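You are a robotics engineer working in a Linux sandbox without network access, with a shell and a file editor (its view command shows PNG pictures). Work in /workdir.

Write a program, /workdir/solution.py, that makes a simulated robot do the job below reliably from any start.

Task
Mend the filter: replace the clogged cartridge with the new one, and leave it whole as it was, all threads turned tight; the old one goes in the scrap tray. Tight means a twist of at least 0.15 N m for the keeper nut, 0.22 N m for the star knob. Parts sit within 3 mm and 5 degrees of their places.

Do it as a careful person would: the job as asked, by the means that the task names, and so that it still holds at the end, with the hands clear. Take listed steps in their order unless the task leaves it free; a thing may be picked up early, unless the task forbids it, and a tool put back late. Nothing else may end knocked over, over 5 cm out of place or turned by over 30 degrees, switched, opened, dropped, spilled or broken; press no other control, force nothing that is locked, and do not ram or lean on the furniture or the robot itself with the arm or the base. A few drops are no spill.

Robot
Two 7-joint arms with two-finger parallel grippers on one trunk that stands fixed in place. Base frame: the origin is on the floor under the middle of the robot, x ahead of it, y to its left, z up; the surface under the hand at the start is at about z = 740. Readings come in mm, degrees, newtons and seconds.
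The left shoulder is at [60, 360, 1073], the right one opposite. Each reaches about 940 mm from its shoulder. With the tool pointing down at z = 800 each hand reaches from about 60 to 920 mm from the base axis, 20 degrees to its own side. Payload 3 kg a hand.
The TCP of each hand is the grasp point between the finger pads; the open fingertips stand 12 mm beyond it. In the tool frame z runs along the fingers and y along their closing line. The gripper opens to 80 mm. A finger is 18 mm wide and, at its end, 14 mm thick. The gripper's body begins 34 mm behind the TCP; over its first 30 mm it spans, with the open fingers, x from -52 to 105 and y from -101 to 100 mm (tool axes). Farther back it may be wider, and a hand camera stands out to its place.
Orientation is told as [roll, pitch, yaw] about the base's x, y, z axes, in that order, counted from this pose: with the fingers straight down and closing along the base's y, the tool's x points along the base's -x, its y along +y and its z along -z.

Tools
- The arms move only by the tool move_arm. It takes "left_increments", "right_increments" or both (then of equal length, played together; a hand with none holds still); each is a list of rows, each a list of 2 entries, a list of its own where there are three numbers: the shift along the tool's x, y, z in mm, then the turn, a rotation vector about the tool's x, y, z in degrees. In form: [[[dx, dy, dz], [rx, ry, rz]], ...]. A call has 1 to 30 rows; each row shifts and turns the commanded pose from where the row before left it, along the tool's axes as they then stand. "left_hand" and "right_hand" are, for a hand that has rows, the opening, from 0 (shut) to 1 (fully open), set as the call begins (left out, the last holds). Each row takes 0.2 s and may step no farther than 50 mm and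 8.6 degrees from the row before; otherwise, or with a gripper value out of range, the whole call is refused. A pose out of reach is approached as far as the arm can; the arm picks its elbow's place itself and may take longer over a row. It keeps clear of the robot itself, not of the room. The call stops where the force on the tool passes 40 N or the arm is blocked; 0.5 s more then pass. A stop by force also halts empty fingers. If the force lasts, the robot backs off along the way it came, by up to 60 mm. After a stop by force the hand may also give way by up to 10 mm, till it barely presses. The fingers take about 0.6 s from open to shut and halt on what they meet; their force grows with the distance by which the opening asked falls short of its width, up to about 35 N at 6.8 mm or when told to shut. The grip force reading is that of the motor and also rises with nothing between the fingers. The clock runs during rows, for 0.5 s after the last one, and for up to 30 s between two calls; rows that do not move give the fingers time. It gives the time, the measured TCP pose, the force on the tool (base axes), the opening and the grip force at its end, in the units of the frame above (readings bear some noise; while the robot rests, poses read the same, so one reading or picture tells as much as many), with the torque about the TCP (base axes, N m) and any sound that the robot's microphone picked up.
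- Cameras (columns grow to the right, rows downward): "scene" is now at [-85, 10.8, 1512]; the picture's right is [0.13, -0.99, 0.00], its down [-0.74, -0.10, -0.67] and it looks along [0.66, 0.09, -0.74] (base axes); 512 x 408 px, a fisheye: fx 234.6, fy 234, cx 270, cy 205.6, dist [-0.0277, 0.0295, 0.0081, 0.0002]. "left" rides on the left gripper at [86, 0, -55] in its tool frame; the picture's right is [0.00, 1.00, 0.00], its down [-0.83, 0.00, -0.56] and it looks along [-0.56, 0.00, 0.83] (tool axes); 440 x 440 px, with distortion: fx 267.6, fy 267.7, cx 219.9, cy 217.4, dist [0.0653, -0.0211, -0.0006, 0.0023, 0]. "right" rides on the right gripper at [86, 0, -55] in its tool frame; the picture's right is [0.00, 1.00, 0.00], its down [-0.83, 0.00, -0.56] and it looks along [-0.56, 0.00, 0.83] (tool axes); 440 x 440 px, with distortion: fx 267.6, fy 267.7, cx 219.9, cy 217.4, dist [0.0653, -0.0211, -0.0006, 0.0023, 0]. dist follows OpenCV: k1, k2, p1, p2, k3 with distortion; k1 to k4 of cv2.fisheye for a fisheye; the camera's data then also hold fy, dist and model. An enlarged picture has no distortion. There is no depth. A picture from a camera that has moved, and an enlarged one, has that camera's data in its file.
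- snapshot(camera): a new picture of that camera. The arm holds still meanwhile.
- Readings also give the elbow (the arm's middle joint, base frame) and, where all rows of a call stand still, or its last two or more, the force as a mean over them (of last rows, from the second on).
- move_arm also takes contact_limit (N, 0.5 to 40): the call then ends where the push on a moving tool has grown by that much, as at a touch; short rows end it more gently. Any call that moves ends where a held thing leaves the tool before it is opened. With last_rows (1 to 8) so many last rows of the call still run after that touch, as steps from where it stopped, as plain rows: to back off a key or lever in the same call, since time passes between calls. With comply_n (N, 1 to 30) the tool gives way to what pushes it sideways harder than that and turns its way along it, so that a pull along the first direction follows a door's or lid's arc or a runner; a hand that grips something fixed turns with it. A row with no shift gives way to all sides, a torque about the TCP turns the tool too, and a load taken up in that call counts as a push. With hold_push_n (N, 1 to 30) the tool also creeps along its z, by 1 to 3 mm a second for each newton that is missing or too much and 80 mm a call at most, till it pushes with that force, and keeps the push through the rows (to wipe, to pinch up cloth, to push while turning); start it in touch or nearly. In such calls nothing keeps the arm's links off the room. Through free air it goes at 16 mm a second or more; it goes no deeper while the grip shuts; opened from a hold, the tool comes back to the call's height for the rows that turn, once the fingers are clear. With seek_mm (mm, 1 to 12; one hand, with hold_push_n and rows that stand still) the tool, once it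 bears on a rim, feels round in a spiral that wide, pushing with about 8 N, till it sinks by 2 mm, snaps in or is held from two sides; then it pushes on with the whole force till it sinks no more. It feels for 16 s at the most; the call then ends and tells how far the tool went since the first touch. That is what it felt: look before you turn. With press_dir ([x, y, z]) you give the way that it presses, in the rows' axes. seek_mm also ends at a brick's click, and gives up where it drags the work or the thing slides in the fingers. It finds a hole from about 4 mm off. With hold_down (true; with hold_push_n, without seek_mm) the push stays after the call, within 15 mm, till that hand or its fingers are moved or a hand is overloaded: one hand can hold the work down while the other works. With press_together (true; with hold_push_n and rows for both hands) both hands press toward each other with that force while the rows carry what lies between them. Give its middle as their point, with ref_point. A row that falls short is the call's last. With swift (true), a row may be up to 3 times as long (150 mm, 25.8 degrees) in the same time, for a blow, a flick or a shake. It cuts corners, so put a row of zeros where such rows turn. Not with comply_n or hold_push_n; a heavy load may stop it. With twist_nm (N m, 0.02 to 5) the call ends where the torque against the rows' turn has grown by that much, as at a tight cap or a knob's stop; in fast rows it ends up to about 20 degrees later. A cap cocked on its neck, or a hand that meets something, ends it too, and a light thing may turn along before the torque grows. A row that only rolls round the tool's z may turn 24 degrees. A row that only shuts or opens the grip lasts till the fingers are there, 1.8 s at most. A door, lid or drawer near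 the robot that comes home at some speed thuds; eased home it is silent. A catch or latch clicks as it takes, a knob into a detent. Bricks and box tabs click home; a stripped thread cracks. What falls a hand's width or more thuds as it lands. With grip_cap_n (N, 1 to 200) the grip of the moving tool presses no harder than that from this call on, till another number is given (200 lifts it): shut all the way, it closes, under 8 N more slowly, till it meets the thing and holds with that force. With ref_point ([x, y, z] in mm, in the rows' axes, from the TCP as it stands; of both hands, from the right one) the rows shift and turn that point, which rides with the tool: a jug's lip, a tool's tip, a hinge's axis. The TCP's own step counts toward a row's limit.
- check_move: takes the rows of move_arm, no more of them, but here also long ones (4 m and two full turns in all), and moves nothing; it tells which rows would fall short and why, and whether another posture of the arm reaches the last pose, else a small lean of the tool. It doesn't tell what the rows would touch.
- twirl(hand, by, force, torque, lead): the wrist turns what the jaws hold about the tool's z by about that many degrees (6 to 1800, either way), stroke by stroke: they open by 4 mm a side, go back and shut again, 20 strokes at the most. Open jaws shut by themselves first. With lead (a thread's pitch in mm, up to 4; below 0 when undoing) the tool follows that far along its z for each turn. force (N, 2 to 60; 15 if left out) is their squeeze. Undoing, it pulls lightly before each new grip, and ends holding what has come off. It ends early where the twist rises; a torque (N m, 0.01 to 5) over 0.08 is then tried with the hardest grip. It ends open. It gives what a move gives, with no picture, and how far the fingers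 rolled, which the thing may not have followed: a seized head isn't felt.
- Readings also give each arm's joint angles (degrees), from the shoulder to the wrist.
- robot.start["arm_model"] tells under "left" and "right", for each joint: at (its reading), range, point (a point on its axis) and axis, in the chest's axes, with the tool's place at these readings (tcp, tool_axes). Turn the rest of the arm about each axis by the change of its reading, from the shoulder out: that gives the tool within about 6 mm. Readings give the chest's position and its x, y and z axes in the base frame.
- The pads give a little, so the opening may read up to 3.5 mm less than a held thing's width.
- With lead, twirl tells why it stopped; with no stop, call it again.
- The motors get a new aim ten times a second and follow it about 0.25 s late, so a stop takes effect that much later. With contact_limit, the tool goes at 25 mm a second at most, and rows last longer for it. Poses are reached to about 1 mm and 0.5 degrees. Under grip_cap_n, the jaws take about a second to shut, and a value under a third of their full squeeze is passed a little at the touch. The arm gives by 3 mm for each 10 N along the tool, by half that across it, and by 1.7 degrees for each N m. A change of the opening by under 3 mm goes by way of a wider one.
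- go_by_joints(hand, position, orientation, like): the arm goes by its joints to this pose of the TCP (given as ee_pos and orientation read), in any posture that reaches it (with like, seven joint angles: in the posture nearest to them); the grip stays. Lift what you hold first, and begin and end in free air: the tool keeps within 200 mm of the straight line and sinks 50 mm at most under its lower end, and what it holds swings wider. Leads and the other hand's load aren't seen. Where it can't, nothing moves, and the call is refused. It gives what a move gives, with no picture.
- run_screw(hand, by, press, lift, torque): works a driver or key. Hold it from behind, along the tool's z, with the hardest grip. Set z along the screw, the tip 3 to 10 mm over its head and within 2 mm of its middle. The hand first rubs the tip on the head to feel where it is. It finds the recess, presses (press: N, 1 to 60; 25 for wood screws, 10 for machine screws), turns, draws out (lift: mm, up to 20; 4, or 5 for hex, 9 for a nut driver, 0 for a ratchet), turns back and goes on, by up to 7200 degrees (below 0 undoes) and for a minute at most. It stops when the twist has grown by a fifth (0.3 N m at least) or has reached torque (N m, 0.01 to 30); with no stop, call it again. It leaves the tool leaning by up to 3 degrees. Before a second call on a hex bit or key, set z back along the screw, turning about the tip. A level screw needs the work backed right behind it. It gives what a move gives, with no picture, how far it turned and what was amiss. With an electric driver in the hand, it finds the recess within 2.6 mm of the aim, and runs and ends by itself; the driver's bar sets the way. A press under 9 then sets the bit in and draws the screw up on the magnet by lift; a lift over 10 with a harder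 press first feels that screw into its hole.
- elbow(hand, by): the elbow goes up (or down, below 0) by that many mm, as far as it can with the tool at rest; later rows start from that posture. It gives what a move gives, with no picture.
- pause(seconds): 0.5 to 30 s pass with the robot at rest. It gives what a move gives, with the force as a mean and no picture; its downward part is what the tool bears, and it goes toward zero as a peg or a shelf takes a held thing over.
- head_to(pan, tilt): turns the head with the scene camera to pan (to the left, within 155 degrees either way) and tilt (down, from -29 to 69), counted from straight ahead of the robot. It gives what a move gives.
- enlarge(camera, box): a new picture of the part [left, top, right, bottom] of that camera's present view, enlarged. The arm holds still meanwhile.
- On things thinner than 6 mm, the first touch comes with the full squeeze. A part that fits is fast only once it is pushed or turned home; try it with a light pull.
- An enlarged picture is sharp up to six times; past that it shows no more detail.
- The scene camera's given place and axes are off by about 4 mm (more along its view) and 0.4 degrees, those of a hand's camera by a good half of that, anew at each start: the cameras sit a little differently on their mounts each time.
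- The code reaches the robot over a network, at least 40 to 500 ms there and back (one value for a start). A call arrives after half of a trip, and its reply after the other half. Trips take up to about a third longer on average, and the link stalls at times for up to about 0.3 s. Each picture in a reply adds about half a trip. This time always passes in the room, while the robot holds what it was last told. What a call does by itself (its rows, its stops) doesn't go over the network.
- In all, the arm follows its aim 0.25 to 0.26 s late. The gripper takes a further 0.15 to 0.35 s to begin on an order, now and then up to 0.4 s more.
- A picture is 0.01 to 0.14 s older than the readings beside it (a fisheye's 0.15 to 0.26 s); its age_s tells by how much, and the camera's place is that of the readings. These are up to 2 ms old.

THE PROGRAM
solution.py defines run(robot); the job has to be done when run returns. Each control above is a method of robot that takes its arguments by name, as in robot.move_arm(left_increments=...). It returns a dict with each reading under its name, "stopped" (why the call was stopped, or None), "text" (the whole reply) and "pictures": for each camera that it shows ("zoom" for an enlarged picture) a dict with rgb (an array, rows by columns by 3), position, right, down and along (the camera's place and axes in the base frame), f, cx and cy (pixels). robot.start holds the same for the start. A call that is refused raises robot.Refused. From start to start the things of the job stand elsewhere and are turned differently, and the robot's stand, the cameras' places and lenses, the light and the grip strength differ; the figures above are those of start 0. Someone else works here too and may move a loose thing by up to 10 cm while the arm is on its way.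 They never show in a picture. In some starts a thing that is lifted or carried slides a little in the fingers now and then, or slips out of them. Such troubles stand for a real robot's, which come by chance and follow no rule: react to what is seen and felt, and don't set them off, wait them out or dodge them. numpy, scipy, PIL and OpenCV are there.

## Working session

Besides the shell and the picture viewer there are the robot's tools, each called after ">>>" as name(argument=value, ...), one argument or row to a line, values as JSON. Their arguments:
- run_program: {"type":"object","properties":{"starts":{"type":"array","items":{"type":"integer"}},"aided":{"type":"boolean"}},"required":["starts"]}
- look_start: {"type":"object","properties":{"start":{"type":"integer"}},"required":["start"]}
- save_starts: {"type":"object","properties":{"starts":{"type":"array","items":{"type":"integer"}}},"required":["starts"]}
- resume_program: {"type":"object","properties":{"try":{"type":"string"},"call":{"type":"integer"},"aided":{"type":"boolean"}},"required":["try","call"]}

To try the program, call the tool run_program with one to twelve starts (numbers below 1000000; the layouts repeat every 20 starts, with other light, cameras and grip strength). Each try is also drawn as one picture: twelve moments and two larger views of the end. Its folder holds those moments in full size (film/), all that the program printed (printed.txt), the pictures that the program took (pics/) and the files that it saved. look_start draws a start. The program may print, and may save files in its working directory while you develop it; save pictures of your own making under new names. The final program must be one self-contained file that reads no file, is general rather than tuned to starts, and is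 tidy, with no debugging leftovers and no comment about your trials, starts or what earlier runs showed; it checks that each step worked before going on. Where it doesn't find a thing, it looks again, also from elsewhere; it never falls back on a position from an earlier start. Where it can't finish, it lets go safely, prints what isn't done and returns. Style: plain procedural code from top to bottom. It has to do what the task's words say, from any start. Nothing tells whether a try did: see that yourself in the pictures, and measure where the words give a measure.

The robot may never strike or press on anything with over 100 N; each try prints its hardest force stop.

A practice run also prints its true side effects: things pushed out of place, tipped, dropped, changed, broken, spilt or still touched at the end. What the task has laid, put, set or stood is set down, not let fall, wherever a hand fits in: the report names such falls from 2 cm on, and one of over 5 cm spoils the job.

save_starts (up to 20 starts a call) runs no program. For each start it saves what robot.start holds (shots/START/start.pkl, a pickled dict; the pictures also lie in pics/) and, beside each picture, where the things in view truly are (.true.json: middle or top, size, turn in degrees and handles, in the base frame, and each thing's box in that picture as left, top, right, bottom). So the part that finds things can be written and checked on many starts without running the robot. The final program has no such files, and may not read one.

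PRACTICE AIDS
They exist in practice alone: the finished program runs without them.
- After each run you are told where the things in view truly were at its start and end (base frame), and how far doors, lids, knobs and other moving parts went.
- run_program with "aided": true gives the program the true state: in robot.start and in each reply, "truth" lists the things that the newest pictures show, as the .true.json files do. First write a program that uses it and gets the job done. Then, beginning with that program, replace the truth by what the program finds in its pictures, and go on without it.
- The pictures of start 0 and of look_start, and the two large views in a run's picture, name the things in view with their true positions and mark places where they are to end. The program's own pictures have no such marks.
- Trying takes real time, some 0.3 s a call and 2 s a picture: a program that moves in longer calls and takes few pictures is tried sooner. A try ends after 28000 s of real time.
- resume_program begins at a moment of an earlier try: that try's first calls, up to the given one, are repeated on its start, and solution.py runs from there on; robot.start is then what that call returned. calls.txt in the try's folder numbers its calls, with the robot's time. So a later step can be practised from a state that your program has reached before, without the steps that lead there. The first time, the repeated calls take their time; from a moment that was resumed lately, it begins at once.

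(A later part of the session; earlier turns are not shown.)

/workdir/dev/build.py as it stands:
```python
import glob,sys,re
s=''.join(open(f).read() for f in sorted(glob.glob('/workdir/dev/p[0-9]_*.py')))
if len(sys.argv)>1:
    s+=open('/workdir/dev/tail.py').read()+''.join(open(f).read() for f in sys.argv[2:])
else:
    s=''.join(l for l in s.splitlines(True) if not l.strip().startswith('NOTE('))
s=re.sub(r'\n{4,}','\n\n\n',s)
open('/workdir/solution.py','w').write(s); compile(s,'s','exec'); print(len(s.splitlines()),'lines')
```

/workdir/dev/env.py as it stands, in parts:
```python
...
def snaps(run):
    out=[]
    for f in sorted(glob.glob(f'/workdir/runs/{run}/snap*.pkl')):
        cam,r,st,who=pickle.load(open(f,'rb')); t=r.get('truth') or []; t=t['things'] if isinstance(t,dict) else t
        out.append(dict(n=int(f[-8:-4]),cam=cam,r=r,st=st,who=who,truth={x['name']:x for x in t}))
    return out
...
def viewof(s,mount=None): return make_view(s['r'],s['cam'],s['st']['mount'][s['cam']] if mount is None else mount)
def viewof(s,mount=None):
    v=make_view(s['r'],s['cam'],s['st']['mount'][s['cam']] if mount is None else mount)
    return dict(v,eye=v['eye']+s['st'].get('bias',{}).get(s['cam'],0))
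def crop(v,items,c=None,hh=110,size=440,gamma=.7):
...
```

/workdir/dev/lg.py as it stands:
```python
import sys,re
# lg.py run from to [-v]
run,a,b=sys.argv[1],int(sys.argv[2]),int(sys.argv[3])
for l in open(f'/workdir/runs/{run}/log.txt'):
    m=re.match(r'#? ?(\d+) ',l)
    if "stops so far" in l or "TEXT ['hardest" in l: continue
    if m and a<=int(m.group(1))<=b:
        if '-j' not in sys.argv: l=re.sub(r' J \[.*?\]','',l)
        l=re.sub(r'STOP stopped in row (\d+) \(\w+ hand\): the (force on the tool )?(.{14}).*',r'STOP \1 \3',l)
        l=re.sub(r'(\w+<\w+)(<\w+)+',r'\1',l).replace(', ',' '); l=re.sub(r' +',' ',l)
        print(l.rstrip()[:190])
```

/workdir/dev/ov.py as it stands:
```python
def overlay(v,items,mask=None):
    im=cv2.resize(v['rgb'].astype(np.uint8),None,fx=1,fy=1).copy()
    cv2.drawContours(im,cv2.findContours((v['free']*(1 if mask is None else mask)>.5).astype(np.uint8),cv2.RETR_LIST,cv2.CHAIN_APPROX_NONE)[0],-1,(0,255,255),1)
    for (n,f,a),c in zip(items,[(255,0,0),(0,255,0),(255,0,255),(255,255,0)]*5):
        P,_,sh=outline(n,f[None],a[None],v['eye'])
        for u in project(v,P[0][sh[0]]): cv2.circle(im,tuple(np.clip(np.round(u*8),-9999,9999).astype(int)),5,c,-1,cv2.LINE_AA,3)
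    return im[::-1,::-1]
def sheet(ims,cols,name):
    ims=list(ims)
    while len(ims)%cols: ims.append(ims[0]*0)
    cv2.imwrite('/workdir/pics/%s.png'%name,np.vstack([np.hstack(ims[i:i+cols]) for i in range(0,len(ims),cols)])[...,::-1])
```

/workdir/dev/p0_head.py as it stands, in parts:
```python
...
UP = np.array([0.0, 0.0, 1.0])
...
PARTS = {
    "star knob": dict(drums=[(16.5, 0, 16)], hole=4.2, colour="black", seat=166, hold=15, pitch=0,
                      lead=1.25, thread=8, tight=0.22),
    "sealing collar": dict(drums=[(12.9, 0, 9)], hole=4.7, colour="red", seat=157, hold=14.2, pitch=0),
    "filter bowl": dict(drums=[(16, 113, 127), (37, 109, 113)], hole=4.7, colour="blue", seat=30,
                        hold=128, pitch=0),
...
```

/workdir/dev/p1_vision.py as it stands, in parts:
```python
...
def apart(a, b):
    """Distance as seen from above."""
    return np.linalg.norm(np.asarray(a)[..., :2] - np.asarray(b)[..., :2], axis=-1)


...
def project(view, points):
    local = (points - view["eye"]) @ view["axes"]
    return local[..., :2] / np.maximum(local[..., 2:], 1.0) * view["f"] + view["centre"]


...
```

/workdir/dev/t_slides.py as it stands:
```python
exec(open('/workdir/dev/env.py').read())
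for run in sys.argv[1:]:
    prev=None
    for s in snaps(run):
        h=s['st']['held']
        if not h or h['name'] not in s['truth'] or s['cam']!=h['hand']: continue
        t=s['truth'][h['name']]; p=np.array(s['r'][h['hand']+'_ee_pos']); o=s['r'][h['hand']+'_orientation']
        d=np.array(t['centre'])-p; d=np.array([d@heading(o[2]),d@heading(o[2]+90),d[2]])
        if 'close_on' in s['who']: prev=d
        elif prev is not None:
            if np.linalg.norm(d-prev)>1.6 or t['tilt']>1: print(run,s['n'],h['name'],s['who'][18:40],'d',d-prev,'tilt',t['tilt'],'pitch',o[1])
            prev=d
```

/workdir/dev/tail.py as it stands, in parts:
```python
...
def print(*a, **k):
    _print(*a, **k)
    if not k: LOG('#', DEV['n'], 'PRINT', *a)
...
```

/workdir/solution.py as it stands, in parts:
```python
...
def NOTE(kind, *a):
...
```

>>> run_program(
  starts=[112,120,121,122,123,124,125,126,127,128,129,130],
  aided=true,
)

```text
start 112: the program ran to its end; ended at 1556 s after 713 calls; force stops 0; side effects: none; picture: runs/026_start112/film.png
truly, at the start (base frame, mm): new cartridge middle [641.0, 89.0, 765.0], turned -87.0 degrees; carbon block middle [685.0, 0.0, 838.0], turned -90.0 degrees; filter bowl middle [685.0, 0.0, 833.0], turned -90.0 degrees; sealing collar middle [685.0, 0.0, 901.0], turned -90.0 degrees; star knob middle [685.0, 0.0, 914.0], turned -90.0 degrees; clogged cartridge middle [685.0, 0.0, 795.0], turned -90.0 degrees; scrap top [700.0, -270.0, 744.0], turned -90.0 degrees; scrap tray middle [700.0, -270.0, 752.0], turned -90.0 degrees
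truly, at the end (base frame, mm): new cartridge middle [685.0, -1.0, 795.0], turned -85.0 degrees; carbon block middle [686.0, 1.0, 838.0], turned -88.0 degrees; filter bowl middle [686.0, -1.0, 833.0], turned -114.0 degrees; star knob middle [685.0, 0.0, 914.0], turned -114.0 degrees; clogged cartridge middle [700.0, -286.0, 769.0], turned -79.0 degrees; scrap top [700.0, -270.0, 744.0], turned -90.0 degrees
Setback: the filter bowl slipped out of the fingers.
The keeper nut is tight: 0.36 N m.
The star knob is tight: 0.52 N m.
The filter is whole and tight, with the new cartridge; the clogged one is in the tray.

start 120: the program ran to its end; ended at 1481 s after 702 calls; force stops 0; side effects: none; picture: runs/026_start120/film.png
truly, at the start (base frame, mm): new cartridge middle [655.0, 235.0, 765.0], turned 123.0 degrees; carbon block middle [685.0, 0.0, 838.0], turned -90.0 degrees; filter bowl middle [685.0, 0.0, 833.0], turned -90.0 degrees; sealing collar middle [685.0, 0.0, 901.0], turned -90.0 degrees; star knob middle [685.0, 0.0, 914.0], turned -90.0 degrees; clogged cartridge middle [685.0, 0.0, 795.0], turned -90.0 degrees; scrap top [700.0, -270.0, 744.0], turned -90.0 degrees; scrap tray middle [700.0, -270.0, 752.0], turned -90.0 degrees
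truly, at the end (base frame, mm): new cartridge middle [686.0, -1.0, 795.0], turned 122.0 degrees; carbon block middle [685.0, 1.0, 838.0], turned -90.0 degrees; filter bowl middle [685.0, 0.0, 833.0], turned -115.0 degrees; star knob middle [685.0, 0.0, 914.0], turned -83.0 degrees; clogged cartridge middle [701.0, -287.0, 769.0], turned -83.0 degrees; scrap top [700.0, -270.0, 744.0], turned -90.0 degrees
The keeper nut is tight: 0.32 N m.
The star knob is tight: 0.45 N m.
The filter is whole and tight, with the new cartridge; the clogged one is in the tray.

start 121: the program ran to its end; ended at 1463 s after 670 calls; force stops 0; side effects: none; picture: runs/026_start121/film.png
truly, at the start (base frame, mm): new cartridge middle [714.0, 367.0, 765.0], turned 49.0 degrees; carbon block middle [685.0, 50.0, 838.0], turned -90.0 degrees; filter bowl middle [685.0, 50.0, 833.0], turned -90.0 degrees; sealing collar middle [685.0, 50.0, 901.0], turned -90.0 degrees; star knob middle [685.0, 50.0, 914.0], turned -90.0 degrees; clogged cartridge middle [685.0, 50.0, 795.0], turned -90.0 degrees; scrap top [700.0, -220.0, 744.0], turned -90.0 degrees; scrap tray middle [700.0, -220.0, 752.0], turned -90.0 degrees
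truly, at the end (base frame, mm): new cartridge middle [685.0, 51.0, 795.0], turned 56.0 degrees; carbon block middle [686.0, 50.0, 838.0], turned -89.0 degrees; filter bowl middle [685.0, 49.0, 833.0], turned -113.0 degrees; star knob middle [685.0, 50.0, 914.0], turned -92.0 degrees; clogged cartridge middle [703.0, -235.0, 769.0], turned -82.0 degrees; scrap top [700.0, -220.0, 744.0], turned -90.0 degrees
The keeper nut is tight: 0.32 N m.
The star knob is tight: 0.38 N m.
The filter is whole and tight, with the new cartridge; the clogged one is in the tray.

start 122: the program ran to its end; ended at 1788 s after 730 calls; force stops 0; side effects: none; picture: runs/026_start122/film.png
truly, at the start (base frame, mm): new cartridge middle [711.0, 149.0, 765.0], turned -49.0 degrees; carbon block middle [685.0, 50.0, 838.0], turned -90.0 degrees; filter bowl middle [685.0, 50.0, 833.0], turned -90.0 degrees; sealing collar middle [685.0, 50.0, 901.0], turned -90.0 degrees; star knob middle [685.0, 50.0, 914.0], turned -90.0 degrees; clogged cartridge middle [685.0, 50.0, 795.0], turned -90.0 degrees; scrap top [700.0, -220.0, 744.0], turned -90.0 degrees; scrap tray middle [700.0, -220.0, 752.0], turned -90.0 degrees
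truly, at the end (base frame, mm): new cartridge middle [684.0, 49.0, 795.0], turned -42.0 degrees; carbon block middle [686.0, 51.0, 838.0], turned -91.0 degrees; filter bowl middle [685.0, 51.0, 833.0], turned -113.0 degrees; star knob middle [685.0, 50.0, 914.0], turned -79.0 degrees; clogged cartridge middle [700.0, -237.0, 769.0], turned -82.0 degrees; scrap top [700.0, -220.0, 744.0], turned -90.0 degrees
The keeper nut is tight: 0.31 N m.
The star knob is tight: 0.43 N m.
The filter is whole and tight, with the new cartridge; the clogged one is in the tray.

start 123: the program ran to its end; ended at 1440 s after 626 calls; force stops 0; side effects: none; picture: runs/026_start123/film.png
truly, at the start (base frame, mm): new cartridge middle [744.0, 147.0, 765.0], turned -101.0 degrees; carbon block middle [685.0, 0.0, 838.0], turned -90.0 degrees; filter bowl middle [685.0, 0.0, 833.0], turned -90.0 degrees; sealing collar middle [685.0, 0.0, 901.0], turned -90.0 degrees; star knob middle [685.0, 0.0, 914.0], turned -90.0 degrees; clogged cartridge middle [685.0, 0.0, 795.0], turned -90.0 degrees; scrap top [700.0, -270.0, 744.0], turned -90.0 degrees; scrap tray middle [700.0, -270.0, 752.0], turned -90.0 degrees
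truly, at the end (base frame, mm): new cartridge middle [684.0, 1.0, 795.0], turned -101.0 degrees; carbon block middle [685.0, 0.0, 838.0], turned -88.0 degrees; filter bowl middle [684.0, 0.0, 833.0], turned -110.0 degrees; star knob middle [685.0, 0.0, 914.0], turned -96.0 degrees; clogged cartridge middle [700.0, -286.0, 769.0], turned -83.0 degrees; scrap top [700.0, -270.0, 744.0], turned -90.0 degrees
The keeper nut is tight: 0.41 N m.
The star knob is tight: 0.50 N m.
The filter is whole and tight, with the new cartridge; the clogged one is in the tray.

start 124: the program ran to its end; ended at 1596 s after 744 calls; force stops 0; side effects: none; picture: runs/026_start124/film.png
truly, at the start (base frame, mm): new cartridge middle [678.0, 385.0, 765.0], turned -104.0 degrees; carbon block middle [685.0, 100.0, 838.0], turned -90.0 degrees; filter bowl middle [685.0, 100.0, 833.0], turned -90.0 degrees; sealing collar middle [685.0, 100.0, 901.0], turned -90.0 degrees; star knob middle [685.0, 100.0, 914.0], turned -90.0 degrees; clogged cartridge middle [685.0, 100.0, 795.0], turned -90.0 degrees; scrap top [700.0, -170.0, 744.0], turned -90.0 degrees; scrap tray middle [700.0, -170.0, 752.0], turned -90.0 degrees
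truly, at the end (base frame, mm): new cartridge middle [685.0, 100.0, 795.0], turned -106.0 degrees; carbon block middle [686.0, 100.0, 838.0], turned -111.0 degrees; filter bowl middle [686.0, 100.0, 833.0], turned -118.0 degrees; star knob middle [685.0, 100.0, 914.0], turned -82.0 degrees; clogged cartridge middle [701.0, -186.0, 769.0], turned -83.0 degrees; scrap top [700.0, -170.0, 744.0], turned -90.0 degrees
Setback: the carbon block slipped out of the fingers.
The keeper nut is tight: 0.40 N m.
The star knob is tight: 0.43 N m.
The filter is whole and tight, with the new cartridge; the clogged one is in the tray.

start 125: the program ran to its end; ended at 1693 s after 646 calls; force stops 0; side effects: none; picture: runs/026_start125/film.png
truly, at the start (base frame, mm): new cartridge middle [512.0, 215.0, 765.0], turned -130.0 degrees; carbon block middle [635.0, 150.0, 838.0], turned -90.0 degrees; filter bowl middle [635.0, 150.0, 833.0], turned -90.0 degrees; sealing collar middle [635.0, 150.0, 901.0], turned -90.0 degrees; star knob middle [635.0, 150.0, 914.0], turned -90.0 degrees; clogged cartridge middle [635.0, 150.0, 795.0], turned -90.0 degrees; scrap top [650.0, -120.0, 744.0], turned -90.0 degrees; scrap tray middle [650.0, -120.0, 752.0], turned -90.0 degrees
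truly, at the end (base frame, mm): new cartridge middle [634.0, 150.0, 795.0], turned -130.0 degrees; carbon block middle [636.0, 150.0, 838.0], turned -91.0 degrees; filter bowl middle [635.0, 151.0, 833.0], turned -129.0 degrees; star knob middle [635.0, 150.0, 914.0], turned -92.0 degrees; clogged cartridge middle [652.0, -136.0, 769.0], turned -83.0 degrees; scrap top [650.0, -120.0, 744.0], turned -90.0 degrees
The keeper nut is tight: 0.32 N m.
The star knob is tight: 0.39 N m.
The filter is whole and tight, with the new cartridge; the clogged one is in the tray.

start 126: the program ran to its end; ended at 1547 s after 660 calls; force stops 0; side effects: none; picture: runs/026_start126/film.png
truly, at the start (base frame, mm): new cartridge middle [625.0, 236.0, 765.0], turned -62.0 degrees; carbon block middle [635.0, 50.0, 838.0], turned -90.0 degrees; filter bowl middle [635.0, 50.0, 833.0], turned -90.0 degrees; sealing collar middle [635.0, 50.0, 901.0], turned -90.0 degrees; star knob middle [635.0, 50.0, 914.0], turned -90.0 degrees; clogged cartridge middle [635.0, 50.0, 795.0], turned -90.0 degrees; scrap top [650.0, -220.0, 744.0], turned -90.0 degrees
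truly, at the end (base frame, mm): new cartridge middle [635.0, 50.0, 795.0], turned -61.0 degrees; carbon block middle [635.0, 50.0, 838.0], turned -89.0 degrees; filter bowl middle [635.0, 50.0, 833.0], turned -121.0 degrees; star knob middle [635.0, 50.0, 914.0], turned -83.0 degrees; clogged cartridge middle [652.0, -235.0, 769.0], turned -83.0 degrees; scrap top [650.0, -220.0, 744.0], turned -90.0 degrees
The keeper nut is tight: 0.31 N m.
The star knob is tight: 0.39 N m.
The filter is whole and tight, with the new cartridge; the clogged one is in the tray.

start 127: the program ran to its end; ended at 1500 s after 660 calls; force stops 0; side effects: none; picture: runs/026_start127/film.png
truly, at the start (base frame, mm): new cartridge middle [812.0, 176.0, 765.0], turned -159.0 degrees; carbon block middle [735.0, 50.0, 838.0], turned -90.0 degrees; filter bowl middle [735.0, 50.0, 833.0], turned -90.0 degrees; sealing collar middle [735.0, 50.0, 901.0], turned -90.0 degrees; star knob middle [735.0, 50.0, 914.0], turned -90.0 degrees; clogged cartridge middle [735.0, 50.0, 795.0], turned -90.0 degrees; scrap top [750.0, -220.0, 744.0], turned -90.0 degrees
truly, at the end (base frame, mm): new cartridge middle [736.0, 50.0, 795.0], turned -150.0 degrees; carbon block middle [736.0, 50.0, 838.0], turned -91.0 degrees; filter bowl middle [736.0, 51.0, 833.0], turned -112.0 degrees; sealing collar middle [734.0, 51.0, 901.0], turned -96.0 degrees; star knob middle [735.0, 50.0, 914.0], turned -101.0 degrees; clogged cartridge middle [752.0, -235.0, 769.0], turned -82.0 degrees; scrap top [750.0, -220.0, 744.0], turned -90.0 degrees
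The keeper nut is tight: 0.33 N m.
The star knob is tight: 0.48 N m.
The filter is whole and tight, with the new cartridge; the clogged one is in the tray.

start 128: the program ran to its end; ended at 1581 s after 678 calls; force stops 0; side effects: none; picture: runs/026_start128/film.png
truly, at the start (base frame, mm): new cartridge middle [792.0, 146.0, 765.0], turned 12.0 degrees; carbon block middle [635.0, 50.0, 838.0], turned -90.0 degrees; filter bowl middle [635.0, 50.0, 833.0], turned -90.0 degrees; sealing collar middle [635.0, 50.0, 901.0], turned -90.0 degrees; star knob middle [635.0, 50.0, 914.0], turned -90.0 degrees; clogged cartridge middle [635.0, 50.0, 795.0], turned -90.0 degrees; scrap top [650.0, -220.0, 744.0], turned -90.0 degrees; scrap tray middle [650.0, -220.0, 752.0], turned -90.0 degrees
truly, at the end (base frame, mm): new cartridge middle [636.0, 50.0, 795.0], turned 10.0 degrees; carbon block middle [636.0, 51.0, 838.0], turned -90.0 degrees; filter bowl middle [634.0, 51.0, 833.0], turned -117.0 degrees; star knob middle [635.0, 50.0, 914.0], turned -89.0 degrees; clogged cartridge middle [652.0, -236.0, 769.0], turned -83.0 degrees; scrap top [650.0, -220.0, 744.0], turned -90.0 degrees
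The keeper nut is tight: 0.31 N m.
Setback: the star knob slipped out of the fingers.
The star knob is tight: 0.39 N m.
The filter is whole and tight, with the new cartridge; the clogged one is in the tray.

start 129: the program ran to its end; ended at 1557 s after 774 calls; force stops 0; side effects: none; picture: runs/026_start129/film.png
truly, at the start (base frame, mm): new cartridge middle [627.0, 226.0, 765.0], turned -162.0 degrees; carbon block middle [635.0, 50.0, 838.0], turned -90.0 degrees; filter bowl middle [635.0, 50.0, 833.0], turned -90.0 degrees; sealing collar middle [635.0, 50.0, 901.0], turned -90.0 degrees; star knob middle [635.0, 50.0, 914.0], turned -90.0 degrees; clogged cartridge middle [635.0, 50.0, 795.0], turned -90.0 degrees; scrap top [650.0, -220.0, 744.0], turned -90.0 degrees
truly, at the end (base frame, mm): new cartridge middle [635.0, 51.0, 795.0], turned -161.0 degrees; carbon block middle [635.0, 50.0, 838.0], turned -89.0 degrees; filter bowl middle [635.0, 50.0, 833.0], turned -127.0 degrees; star knob middle [635.0, 50.0, 914.0], turned -149.0 degrees; clogged cartridge middle [652.0, -234.0, 769.0], turned -76.0 degrees; scrap top [650.0, -220.0, 744.0], turned -90.0 degrees
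Setback: the keeper nut slipped out of the fingers.
The keeper nut is tight: 0.41 N m.
Setback: the star knob slipped out of the fingers.
The star knob is tight: 0.42 N m.
The filter is whole and tight, with the new cartridge; the clogged one is in the tray.

start 130: the program ran to its end; ended at 1588 s after 743 calls; force stops 0; side effects: none; picture: runs/026_start130/film.png
truly, at the start (base frame, mm): new cartridge middle [684.0, 368.0, 765.0], turned 132.0 degrees; carbon block middle [635.0, 50.0, 838.0], turned -90.0 degrees; filter bowl middle [635.0, 50.0, 833.0], turned -90.0 degrees; sealing collar middle [635.0, 50.0, 901.0], turned -90.0 degrees; star knob middle [635.0, 50.0, 914.0], turned -90.0 degrees; clogged cartridge middle [635.0, 50.0, 795.0], turned -90.0 degrees; scrap top [650.0, -220.0, 744.0], turned -90.0 degrees; scrap tray middle [650.0, -220.0, 752.0], turned -90.0 degrees
truly, at the end (base frame, mm): new cartridge middle [636.0, 51.0, 795.0], turned 133.0 degrees; carbon block middle [635.0, 51.0, 838.0], turned -83.0 degrees; filter bowl middle [636.0, 50.0, 833.0], turned -123.0 degrees; star knob middle [635.0, 50.0, 914.0], turned -94.0 degrees; clogged cartridge middle [654.0, -236.0, 769.0], turned -83.0 degrees; scrap top [650.0, -220.0, 744.0], turned -90.0 degrees
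Setback: the carbon block slipped out of the fingers.
Setback: the new cartridge slipped out of the fingers.
The keeper nut is tight: 0.32 N m.
The star knob is tight: 0.40 N m.
The filter is whole and tight, with the new cartridge; the clogged one is in the tray.
```

```bash
cd /workdir && python3 dev/t_slides.py $(ls runs | grep ^026); n=$(grep "step put_on star knob" runs/026_start129/log.txt | awk '{print $2}'); python3 dev/lg.py 026_start129 $n 775 | grep -v "settle<\|travel<" | cut -c1-150 | grep -v "^# [0-9]* loose \(cl\|f\)" | tail -62
```

```text
669 1367.6 stroke<screw_on l [635.0 50.2 926.3] [0.1 0.2 -158.2] F [6.1 1.6 0.6] Tz 0.03 op 32.7
670 1372.6 stroke<screw_on l [634.1 49.1 926.8] [0.3 -0.1 41.7] F [-0.4 -0.7 -0.8] Tz 0.01 op 46.7
673 1381.4 stroke<screw_on l [635.7 50.5 926.0] [0.0 0.1 -158.6] F [6.2 -0.9 1.1] Tz -0.03 op 33.0
674 1385.8 stroke<screw_on l [634.1 50.0 925.0] [-0.2 -0.1 41.7] F [-0.2 -0.7 -0.4] Tz 0.0 op 46.8
675 1392.6 stroke<screw_on l [635.7 50.6 924.3] [0.3 0.2 -158.6] F [2.6 2.6 -0.1] Tz 0.05 op 32.0
676 1396.7 stroke<screw_on l [633.1 48.9 924.8] [0.1 -0.3 41.4] F [0.0 -0.2 0.8] Tz 0.03 op 47.0
678 1404.5 stroke<screw_on l [634.9 50.3 924.4] [0.0 -0.1 -158.4] F [2.1 -3.3 -0.1] Tz 0.04 op 33.1
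679 1408.6 stroke<screw_on l [635.4 50.5 924.8] [-0.1 0.1 41.8] F [0.2 0.0 -0.7] Tz 0.03 op 47.3
681 1416.4 stroke<screw_on l [635.3 50.5 924.8] [-0.1 0.0 -158.5] F [3.1 -0.6 1.4] Tz -0.02 op 31.6
682 1421.0 stroke<screw_on l [632.8 51.6 924.1] [-0.3 0.0 41.7] F [0.1 -0.3 0.4] Tz 0.01 op 47.0
684 1428.7 stroke<screw_on l [635.5 50.5 922.9] [-0.1 0.1 -158.1] F [-4.2 3.7 3.2] Tz 0.02 op 33.2
685 1433.1 stroke<screw_on l [636.0 48.8 923.8] [0.0 0.2 41.5] F [-0.6 -0.7 0.6] Tz 0.01 op 47.2
687 1440.8 stroke<screw_on l [635.5 50.5 922.0] [0.0 0.3 -158.0] F [7.3 -1.7 2.4] Tz 0.02 op 32.7
688 1445.4 stroke<screw_on l [634.6 50.6 921.2] [0.3 -0.1 41.7] F [-0.3 0.6 0.6] Tz 0.01 op 47.3
689 1452.2 stroke<screw_on l [634.9 50.3 920.7] [0.0 0.2 -158.3] F [5.8 -2.9 0.0] Tz 0.02 op 32.7
690 1456.8 stroke<screw_on l [633.6 50.2 921.2] [0.2 -0.1 41.7] F [-0.3 -0.2 0.1] Tz 0.0 op 47.3
691 1462.3 stroke<screw_on l [635.1 50.4 920.2] [-0.1 0.1 -115.2] F [1.6 -1.0 -0.4] Tz -0.12 op 32.6 STOP 23 torque grew by
692 1463.3 screw_on<put_on l [635.0 50.3 920.2] [-0.1 0.1 -114.7] F [-0.6 -0.2 0.2] Tz 0.01 op 46.6
695 1471.5 feel_tight<screw_on l [634.6 50.2 922.3] [-0.1 -0.1 41.6] F [3.4 -1.9 0.1] Tz 0.02 op 33.2
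696 1472.5 feel_tight<screw_on l [634.6 50.2 922.3] [-0.1 -0.1 39.1] F [2.9 -1.2 3.0] Tz 0.07 op 33.2
# 699 tight star knob [0.07 0.11 0.06 0.05]
700 1476.6 feel_tight<screw_on l [634.5 50.2 922.3] [-0.1 -0.1 36.3] F [0.7 0.2 0.4] Tz 0.18 op 33.2
# 703 tight star knob [0.18 0.19 0.06 0.09]
704 1480.8 feel_tight<screw_on l [634.5 50.2 922.3] [-0.1 -0.2 33.4] F [2.3 -0.9 0.4] Tz 0.18 op 33.2
# 707 tight star knob [0.18 0.1 0.13 0.07]
708 1485.1 feel_tight<screw_on l [634.5 50.3 922.3] [-0.2 -0.3 30.4] F [6.4 -3.4 -0.7] Tz 0.18 op 33.2
# 711 tight star knob [0.18 0.11 0.1 0.03]
712 1489.2 feel_tight<screw_on l [634.4 50.3 922.3] [-0.2 -0.3 27.6] F [6.1 -3.6 -0.4] Tz 0.24 op 33.2
# 715 tight star knob [0.24 0.09 0.21 0.07]
716 1493.4 feel_tight<screw_on l [634.4 50.3 922.3] [-0.2 -0.2 24.4] F [1.7 -2.7 -0.3] Tz 0.27 op 33.2
# 719 tight star knob [0.27 0.22 0.07 0.05]
720 1497.5 feel_tight<screw_on l [634.5 50.3 922.2] [-0.4 -0.2 21.3] F [1.9 -2.6 0.2] Tz 0.24 op 33.2
# 723 tight star knob [0.24 0.06 0.2 0.02]
724 1501.7 feel_tight<screw_on l [634.5 50.4 922.2] [-0.3 -0.2 18.4] F [-0.2 -1.6 0.1] Tz 0.29 op 33.2
# 727 tight star knob [0.29 0.28 0.02 0.02]
728 1505.8 feel_tight<screw_on l [635.1 50.5 922.2] [-0.3 -0.2 15.2] F [1.1 -2.0 0.0] Tz 0.3 op 33.2
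# 731 tight star knob [0.3 0.14 0.03 0.05]
732 1510.1 feel_tight<screw_on l [634.4 50.4 922.2] [-0.3 -0.2 12.4] F [1.7 -0.1 0.8] Tz 0.22 op 33.0
# 735 tight star knob [0.22 0.19 0.1 0.12]
736 1514.2 feel_tight<screw_on l [634.5 50.4 922.2] [-0.2 -0.1 9.3] F [-3.1 1.4 -0.8] Tz 0.15 op 33.0
# 739 tight star knob [0.15 0.03 0.03 0.21]
740 1518.4 feel_tight<screw_on l [634.7 50.4 922.4] [-0.1 -0.2 6.0] F [1.6 -0.6 -2.6] Tz 0.12 op 32.8
# 743 tight star knob [0.12 0.04 0.2 0.22]
744 1522.6 feel_tight<screw_on l [634.1 50.4 922.5] [-0.1 -0.3 2.9] F [-0.4 1.1 2.6] Tz -0.03 op 32.2
# 747 tight star knob [0.03 0.25 0.27 0.24]
748 1526.7 feel_tight<screw_on l [634.2 50.4 922.3] [0.0 -0.2 0.7] F [0.5 -0.2 2.4] Tz 0.43 op 31.7
# 751 tight star knob [0.43 0.25 0.22 0.03]
752 1530.9 feel_tight<screw_on l [634.2 50.5 922.2] [0.1 -0.1 -2.5] F [3.0 -0.4 0.6] Tz 0.37 op 31.7
# 755 tight star knob [0.37 0.4 0.29 0.11]
756 1535.0 feel_tight<screw_on l [634.2 50.5 922.2] [0.1 -0.1 -5.5] F [0.3 1.2 0.2] Tz 0.55 op 31.7
# 759 tight star knob [0.55 0.27 0.42 0.38]
760 1539.2 screw_on<put_on l [634.2 50.5 922.2] [0.1 -0.1 -6.1] F [0.1 0.1 -0.5] Tz -0.02 op 46.8
# 760 PRINT The star knob is tight: 0.42 N m.
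761 1540.9 feel_level<put_on l [635.4 51.8 952.0] [0.1 -0.1 -6.1] F [0.3 0.1 0.8] Tz 0.02 op 46.8
762 1542.1 feel_level<put_on l [635.4 51.7 952.0] [0.1 -0.1 -6.1] F [-0.3 -0.8 0.5] Tz 0.0 op 17.2
763 1544.2 feel_level<put_on l [633.7 48.9 934.3] [-0.4 -0.1 -6.1] F [0.2 0.3 0.2] Tz -0.01 op 16.4 STOP 8 changed by as
# 763 level star knob True 0.2631611350101366
764 1545.8 feel_level<put_on l [633.3 49.8 951.9] [0.1 0.0 -6.1] F [-0.6 0.1 0.7] Tz 0.03 op 17.0
765 1547.1 let_go<feel_level l [633.3 49.8 951.9] [0.1 0.0 -6.1] F [-0.2 0.1 -0.1] Tz 0.04 op 54.8
# 765 step recheck clogged cartridge t 1547.1
# 771 tray [ 2. -5. 1.] 0.6730132365653745
# 771 PRINT The filter is whole and tight with the new cartridge; the clogged one is in the tray.
```

```bash
cd /workdir && cat > /tmp/f.py <<'E'
exec(open('/workdir/dev/env.py').read())
import os
for s in snaps('026_start129'):
    if s['n']>600 and 'star knob' in s['truth']:
        t=s['truth']['star knob']; print(s['n'],{k:v for k,v in t.items() if k not in('name','box','size')})
for r in sorted(glob.glob('/workdir/runs/0[12]*')):
    run=os.path.basename(r); last={}
    try: S=snaps(run)
    except Exception: continue
    for s in S:
        for n,t in s['truth'].items():
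            if n in PARTS and t.get('tilt',0)>100: last[n]=(s['n'],t['tilt'],t['centre'])
    if last: print(run,last)
E
timeout 500 python3 /tmp/f.py | cut -c1-220
```

```text
609 {'centre': [479.0, 199.0, 748.0], 'yaw': -51.0, 'tilt': 0, 'foot_top_z': [740.0, 756.0]}
615 {'centre': [479.0, 199.0, 748.0], 'yaw': -51.0, 'tilt': 0, 'foot_top_z': [740.0, 756.0]}
623 {'centre': [541.0, 72.0, 748.0], 'yaw': -68.0, 'tilt': 0, 'foot_top_z': [740.0, 756.0]}
626 {'centre': [541.0, 72.0, 748.0], 'yaw': -68.0, 'tilt': 0, 'foot_top_z': [740.0, 756.0]}
629 {'centre': [541.0, 72.0, 748.0], 'yaw': -68.0, 'tilt': 0, 'foot_top_z': [740.0, 756.0]}
634 {'centre': [541.0, 72.0, 748.0], 'yaw': -68.0, 'tilt': 0, 'foot_top_z': [740.0, 756.0]}
639 {'centre': [541.0, 72.0, 748.0], 'yaw': -68.0, 'tilt': 0, 'foot_top_z': [740.0, 756.0]}
644 {'centre': [550.0, 49.0, 944.0], 'yaw': -126.0, 'tilt': 0, 'foot_top_z': [936.0, 952.0]}
768 {'centre': [635.0, 50.0, 914.0], 'yaw': -149.0, 'tilt': 0, 'foot_top_z': [906.0, 922.0]}
771 {'centre': [635.0, 50.0, 914.0], 'yaw': -149.0, 'tilt': 0, 'foot_top_z': [906.0, 922.0]}
022_start58 {'carbon block': (646, 180, [684.0, 1.0, 838.0])}
```

```bash
cd /workdir && cat > /tmp/v.py <<'E'
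exec(open('/workdir/dev/env.py').read())
ims={0:[],180:[]}
for s in snaps('022_start58'):
    t=s['truth'].get('carbon block')
    if t and s['cam']!='scene':
        v=viewof(s); c=np.array(t['centre']); d=np.linalg.norm(c-v['eye'])
        k=0 if t['tilt']<3 else 180 if t['tilt']>177 else None
        if d<175 and k is not None and apart(c,s['st']['rod'])>50:
            print(s['n'],t['tilt'],round(d))
            ims[k].append(crop(v,[('carbon block',c+9999*UP,UP)],c=project(v,c),hh=100,size=300,gamma=.5))
n=min(3,len(ims[0]),len(ims[180]))
cv2.imwrite('/tmp/v.png',np.vstack([np.hstack(ims[k][:n]) for k in ims])[...,::-1])
E
python3 /tmp/v.py
```

```text
265 180 110
270 180 160
348 180 151
353 180 110
357 180 110Traceback (most recent call last):
  File "/tmp/v.py", line 12, in <module>
    cv2.imwrite('/tmp/v.png',np.vstack([np.hstack(ims[k][:n]) for k in ims])[...,::-1])
                                        ~~~~~~~~~^^^^^^^^^^^^
    return _nx.concatenate(arrs, 1, dtype=dtype, casting=casting)
           ~~~~~~~~~~~~~~~^^^^^^^^^^^^^^^^^^^^^^^^^^^^^^^^^^^^^^^
ValueError: need at least one array to concatenate
```

View /tmp/v.png

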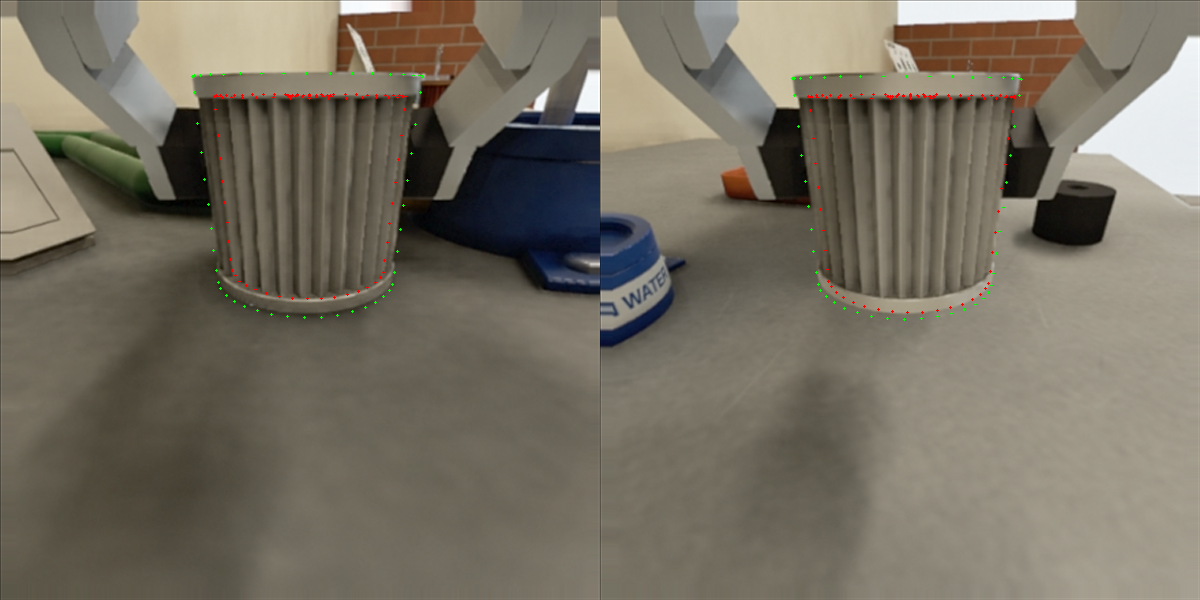

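```bash
cd /workdir && sed -i "s/for s in snaps('022_start58'):/for s in snaps('022_start58')+snaps('026_start120'):/" /tmp/v.py && python3 /tmp/v.py | wc -l
```

```text
10
```

View /tmp/v.png

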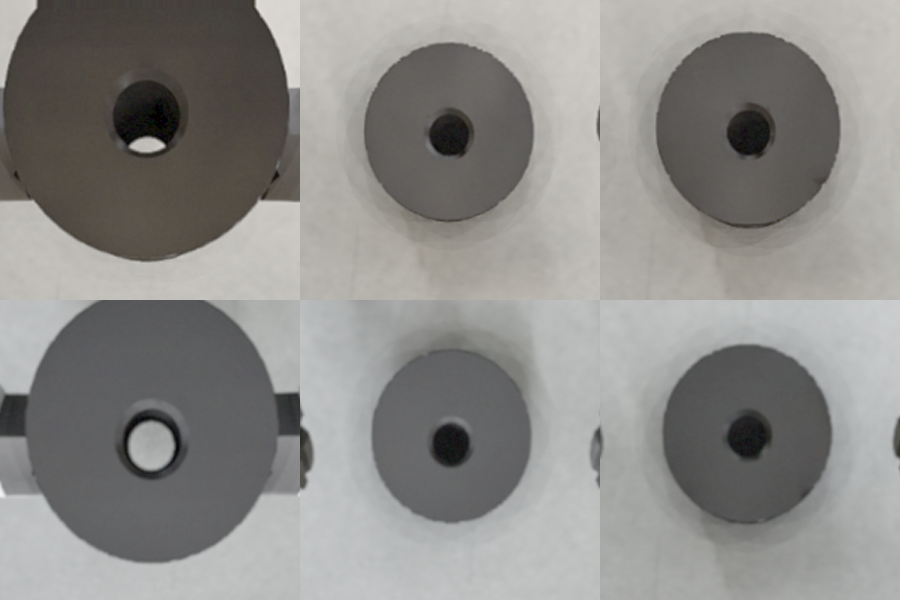

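```bash
cd /workdir && python3 dev/build.py && cmp solution.py dev/cand_026.py && cp solution.py dev/good_026.py; grep -c "NOTE\|truth\|open(" solution.py
```

```text
1495 lines
0
```

>>> run_program(
  starts=[131,132,133,134,135,136,137,138,139,140],
)

```text
start 131: the program ran to its end; ended at 1653 s after 766 calls; force stops 0; side effects: none; picture: runs/027_start131/film.png
truly, at the start (base frame, mm): new cartridge middle [592.0, 263.0, 765.0], turned -52.0 degrees; carbon block middle [735.0, 100.0, 838.0], turned -90.0 degrees; filter bowl middle [735.0, 100.0, 833.0], turned -90.0 degrees; sealing collar middle [735.0, 100.0, 901.0], turned -90.0 degrees; star knob middle [735.0, 100.0, 914.0], turned -90.0 degrees; clogged cartridge middle [735.0, 100.0, 795.0], turned -90.0 degrees; scrap top [750.0, -170.0, 744.0], turned -90.0 degrees
truly, at the end (base frame, mm): new cartridge middle [734.0, 99.0, 795.0], turned -40.0 degrees; carbon block middle [735.0, 101.0, 838.0], turned -81.0 degrees; filter bowl middle [735.0, 100.0, 833.0], turned -125.0 degrees; sealing collar middle [735.0, 100.0, 901.0], turned -162.0 degrees; star knob middle [735.0, 100.0, 914.0], turned -75.0 degrees; clogged cartridge middle [750.0, -187.0, 769.0], turned -80.0 degrees; scrap top [750.0, -170.0, 744.0], turned -90.0 degrees
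Setback: the carbon block slipped out of the fingers.
Setback: the new cartridge slipped out of the fingers.
The keeper nut is tight: 0.35 N m.
Setback: the star knob slipped out of the fingers.
The star knob is tight: 0.41 N m.
The filter is whole and tight, with the new cartridge; the clogged one is in the tray.

start 132: the program ran to its end; ended at 1466 s after 612 calls; force stops 0; side effects: none; picture: runs/027_start132/film.png
truly, at the start (base frame, mm): new cartridge middle [641.0, 89.0, 765.0], turned -87.0 degrees; carbon block middle [685.0, 0.0, 838.0], turned -90.0 degrees; filter bowl middle [685.0, 0.0, 833.0], turned -90.0 degrees; sealing collar middle [685.0, 0.0, 901.0], turned -90.0 degrees; star knob middle [685.0, 0.0, 914.0], turned -90.0 degrees; clogged cartridge middle [685.0, 0.0, 795.0], turned -90.0 degrees; scrap top [700.0, -270.0, 744.0], turned -90.0 degrees
truly, at the end (base frame, mm): new cartridge middle [686.0, 1.0, 795.0], turned -86.0 degrees; carbon block middle [686.0, 0.0, 838.0], turned -90.0 degrees; filter bowl middle [684.0, 1.0, 833.0], turned -114.0 degrees; star knob middle [685.0, 0.0, 914.0], turned -103.0 degrees; clogged cartridge middle [701.0, -287.0, 769.0], turned -83.0 degrees; scrap top [700.0, -270.0, 744.0], turned -90.0 degrees
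The keeper nut is tight: 0.32 N m.
The star knob is tight: 0.38 N m.
The filter is whole and tight, with the new cartridge; the clogged one is in the tray.

start 133: the program ran to its end; ended at 1402 s after 609 calls; force stops 0; side effects: none; picture: runs/027_start133/film.png
truly, at the start (base frame, mm): new cartridge middle [559.0, 68.0, 765.0], turned -168.0 degrees; carbon block middle [685.0, 100.0, 838.0], turned -90.0 degrees; filter bowl middle [685.0, 100.0, 833.0], turned -90.0 degrees; sealing collar middle [685.0, 100.0, 901.0], turned -90.0 degrees; star knob middle [685.0, 100.0, 914.0], turned -90.0 degrees; clogged cartridge middle [685.0, 100.0, 795.0], turned -90.0 degrees; scrap top [700.0, -170.0, 744.0], turned -90.0 degrees
truly, at the end (base frame, mm): new cartridge middle [686.0, 99.0, 795.0], turned -169.0 degrees; carbon block middle [686.0, 101.0, 838.0], turned -90.0 degrees; filter bowl middle [686.0, 100.0, 833.0], turned -119.0 degrees; star knob middle [685.0, 100.0, 914.0], turned -80.0 degrees; clogged cartridge middle [701.0, -184.0, 769.0], turned -83.0 degrees; scrap top [700.0, -170.0, 744.0], turned -90.0 degrees
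The keeper nut is tight: 0.34 N m.
The star knob is tight: 0.38 N m.
The filter is whole and tight, with the new cartridge; the clogged one is in the tray.

start 134: the program ran to its end; ended at 1381 s after 615 calls; force stops 0; side effects: none; picture: runs/027_start134/film.png
truly, at the start (base frame, mm): new cartridge middle [485.0, 120.0, 765.0], turned -49.0 degrees; carbon block middle [685.0, 50.0, 838.0], turned -90.0 degrees; filter bowl middle [685.0, 50.0, 833.0], turned -90.0 degrees; sealing collar middle [685.0, 50.0, 901.0], turned -90.0 degrees; star knob middle [685.0, 50.0, 914.0], turned -90.0 degrees; clogged cartridge middle [685.0, 50.0, 795.0], turned -90.0 degrees; scrap top [700.0, -220.0, 744.0], turned -90.0 degrees; scrap tray middle [700.0, -220.0, 752.0], turned -90.0 degrees
truly, at the end (base frame, mm): new cartridge middle [686.0, 50.0, 795.0], turned -53.0 degrees; carbon block middle [685.0, 50.0, 838.0], turned -90.0 degrees; filter bowl middle [686.0, 50.0, 833.0], turned -117.0 degrees; star knob middle [685.0, 50.0, 914.0], turned -80.0 degrees; clogged cartridge middle [699.0, -232.0, 769.0], turned -75.0 degrees; scrap top [700.0, -220.0, 744.0], turned -90.0 degrees
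The keeper nut is tight: 0.31 N m.
The star knob is tight: 0.39 N m.
The filter is whole and tight, with the new cartridge; the clogged one is in the tray.

start 135: the program ran to its end; ended at 1401 s after 630 calls; force stops 0; side effects: none; picture: runs/027_start135/film.png
truly, at the start (base frame, mm): new cartridge middle [705.0, 145.0, 765.0], turned -46.0 degrees; carbon block middle [685.0, 0.0, 838.0], turned -90.0 degrees; filter bowl middle [685.0, 0.0, 833.0], turned -90.0 degrees; sealing collar middle [685.0, 0.0, 901.0], turned -90.0 degrees; star knob middle [685.0, 0.0, 914.0], turned -90.0 degrees; clogged cartridge middle [685.0, 0.0, 795.0], turned -90.0 degrees; scrap top [700.0, -270.0, 744.0], turned -90.0 degrees
truly, at the end (base frame, mm): new cartridge middle [684.0, 0.0, 795.0], turned -46.0 degrees; carbon block middle [685.0, 0.0, 838.0], turned -92.0 degrees; filter bowl middle [686.0, 1.0, 833.0], turned -114.0 degrees; star knob middle [685.0, 0.0, 914.0], turned -94.0 degrees; clogged cartridge middle [697.0, -285.0, 769.0], turned -83.0 degrees; scrap top [700.0, -270.0, 744.0], turned -90.0 degrees
The keeper nut is tight: 0.42 N m.
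The star knob is tight: 0.42 N m.
The filter is whole and tight, with the new cartridge; the clogged one is in the tray.

start 136: the program ran to its end; ended at 1603 s after 659 calls; force stops 0; side effects: none; picture: runs/027_start136/film.png
truly, at the start (base frame, mm): new cartridge middle [652.0, 224.0, 765.0], turned -97.0 degrees; carbon block middle [685.0, 100.0, 838.0], turned -90.0 degrees; filter bowl middle [685.0, 100.0, 833.0], turned -90.0 degrees; sealing collar middle [685.0, 100.0, 901.0], turned -90.0 degrees; keeper nut middle [685.0, 100.0, 863.0], turned -90.0 degrees; star knob middle [685.0, 100.0, 914.0], turned -90.0 degrees; clogged cartridge middle [685.0, 100.0, 795.0], turned -90.0 degrees; scrap top [700.0, -170.0, 744.0], turned -90.0 degrees; scrap tray middle [700.0, -170.0, 752.0], turned -90.0 degrees
truly, at the end (base frame, mm): new cartridge middle [684.0, 100.0, 795.0], turned -97.0 degrees; carbon block middle [686.0, 99.0, 838.0], turned -90.0 degrees; filter bowl middle [686.0, 100.0, 833.0], turned -116.0 degrees; star knob middle [685.0, 100.0, 914.0], turned -110.0 degrees; clogged cartridge middle [702.0, -187.0, 769.0], turned -82.0 degrees; scrap top [700.0, -170.0, 744.0], turned -90.0 degrees
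The keeper nut is tight: 0.32 N m.
The star knob is tight: 0.38 N m.
The filter is whole and tight, with the new cartridge; the clogged one is in the tray.

start 137: the program ran to its end; ended at 1585 s after 756 calls; force stops 1, the hardest at 40 N; side effects: none; picture: runs/027_start137/film.png
truly, at the start (base frame, mm): new cartridge middle [644.0, 245.0, 765.0], turned 127.0 degrees; carbon block middle [635.0, 100.0, 838.0], turned -90.0 degrees; filter bowl middle [635.0, 100.0, 833.0], turned -90.0 degrees; sealing collar middle [635.0, 100.0, 901.0], turned -90.0 degrees; star knob middle [635.0, 100.0, 914.0], turned -90.0 degrees; clogged cartridge middle [635.0, 100.0, 795.0], turned -90.0 degrees; scrap top [650.0, -170.0, 744.0], turned -90.0 degrees; scrap tray middle [650.0, -170.0, 752.0], turned -90.0 degrees
truly, at the end (base frame, mm): new cartridge middle [635.0, 99.0, 795.0], turned 126.0 degrees; carbon block middle [635.0, 99.0, 838.0], turned -91.0 degrees; filter bowl middle [635.0, 99.0, 833.0], turned -135.0 degrees; star knob middle [635.0, 100.0, 914.0], turned -94.0 degrees; clogged cartridge middle [653.0, -184.0, 769.0], turned -81.0 degrees; scrap top [650.0, -170.0, 744.0], turned -90.0 degrees
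Setback: the keeper nut slipped out of the fingers.
Setback: the keeper nut slipped out of the fingers.
The keeper nut is tight: 0.31 N m.
Setback: the filter bowl slipped out of the fingers.
The star knob is tight: 0.41 N m.
The filter is whole and tight, with the new cartridge; the clogged one is in the tray.

start 138: the program ran to its end; ended at 1541 s after 756 calls; force stops 0; side effects: none; picture: runs/027_start138/film.png
truly, at the start (base frame, mm): new cartridge middle [655.0, 167.0, 765.0], turned 40.0 degrees; carbon block middle [685.0, 0.0, 838.0], turned -90.0 degrees; filter bowl middle [685.0, 0.0, 833.0], turned -90.0 degrees; sealing collar middle [685.0, 0.0, 901.0], turned -90.0 degrees; star knob middle [685.0, 0.0, 914.0], turned -90.0 degrees; clogged cartridge middle [685.0, 0.0, 795.0], turned -90.0 degrees; scrap top [700.0, -270.0, 744.0], turned -90.0 degrees; scrap tray middle [700.0, -270.0, 752.0], turned -90.0 degrees
truly, at the end (base frame, mm): new cartridge middle [684.0, 0.0, 795.0], turned 39.0 degrees; carbon block middle [685.0, 1.0, 838.0], turned -84.0 degrees; filter bowl middle [686.0, 0.0, 833.0], turned -110.0 degrees; sealing collar middle [685.0, 0.0, 901.0], turned -62.0 degrees; star knob middle [685.0, 0.0, 914.0], turned -99.0 degrees; clogged cartridge middle [700.0, -285.0, 769.0], turned -83.0 degrees; scrap top [700.0, -270.0, 744.0], turned -90.0 degrees
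Setback: the sealing collar slipped out of the fingers.
Setback: the carbon block slipped out of the fingers.
The keeper nut is tight: 0.43 N m.
Setback: the sealing collar slipped out of the fingers.
The star knob is tight: 0.48 N m.
The filter is whole and tight, with the new cartridge; the clogged one is in the tray.

start 139: the program ran to its end; ended at 1596 s after 680 calls; force stops 0; side effects: none; picture: runs/027_start139/film.png
truly, at the start (base frame, mm): new cartridge middle [545.0, 196.0, 765.0], turned 142.0 degrees; carbon block middle [635.0, -50.0, 838.0], turned -90.0 degrees; filter bowl middle [635.0, -50.0, 833.0], turned -90.0 degrees; sealing collar middle [635.0, -50.0, 901.0], turned -90.0 degrees; star knob middle [635.0, -50.0, 914.0], turned -90.0 degrees; clogged cartridge middle [635.0, -50.0, 795.0], turned -90.0 degrees; scrap top [650.0, -320.0, 744.0], turned -90.0 degrees; scrap tray middle [650.0, -320.0, 752.0], turned -90.0 degrees
truly, at the end (base frame, mm): new cartridge middle [635.0, -50.0, 795.0], turned 137.0 degrees; carbon block middle [636.0, -49.0, 838.0], turned -91.0 degrees; filter bowl middle [635.0, -51.0, 833.0], turned -108.0 degrees; sealing collar middle [635.0, -49.0, 901.0], turned -88.0 degrees; star knob middle [635.0, -50.0, 914.0], turned -77.0 degrees; clogged cartridge middle [660.0, -338.0, 769.0], turned -75.0 degrees; scrap top [650.0, -320.0, 744.0], turned -90.0 degrees
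The keeper nut is tight: 0.31 N m.
The star knob is tight: 0.38 N m.
The filter is whole and tight, with the new cartridge; the clogged one is in the tray.

start 140: the program ran to its end; ended at 1434 s after 663 calls; force stops 0; side effects: none; picture: runs/027_start140/film.png
truly, at the start (base frame, mm): new cartridge middle [655.0, 234.0, 765.0], turned 123.0 degrees; carbon block middle [685.0, 0.0, 838.0], turned -90.0 degrees; filter bowl middle [685.0, 0.0, 833.0], turned -90.0 degrees; sealing collar middle [685.0, 0.0, 901.0], turned -90.0 degrees; star knob middle [685.0, 0.0, 914.0], turned -90.0 degrees; clogged cartridge middle [685.0, 0.0, 795.0], turned -90.0 degrees; scrap top [700.0, -270.0, 744.0], turned -90.0 degrees
truly, at the end (base frame, mm): new cartridge middle [685.0, 0.0, 795.0], turned 122.0 degrees; carbon block middle [685.0, 0.0, 838.0], turned -91.0 degrees; filter bowl middle [685.0, 0.0, 833.0], turned -114.0 degrees; star knob middle [685.0, 0.0, 914.0], turned -80.0 degrees; clogged cartridge middle [700.0, -286.0, 769.0], turned -83.0 degrees; scrap top [700.0, -270.0, 744.0], turned -90.0 degrees
The keeper nut is tight: 0.35 N m.
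The star knob is tight: 0.38 N m.
The filter is whole and tight, with the new cartridge; the clogged one is in the tray.
```

```bash
cd /workdir; awk 'NF>4' runs/027_start137/calls.txt | head; python3 - <<'E'
import glob,os
from PIL import Image,ImageDraw
fs=sorted(glob.glob('runs/027_start137/pics/*.png'))
fs=[f for f in fs if int(os.path.basename(f)[:3])>230]
print(len(fs))
W=Image.new('RGB',(11*180,((len(fs)+10)//11)*180))
for i,f in enumerate(fs):
    im=Image.open(f).convert('RGB').resize((180,180));ImageDraw.Draw(im).text((3,3),os.path.basename(f)[:5],fill='red');W.paste(im,(i%11*180,i//11*180))
W.save('/tmp/s137.png')
E
```

```text
56
```

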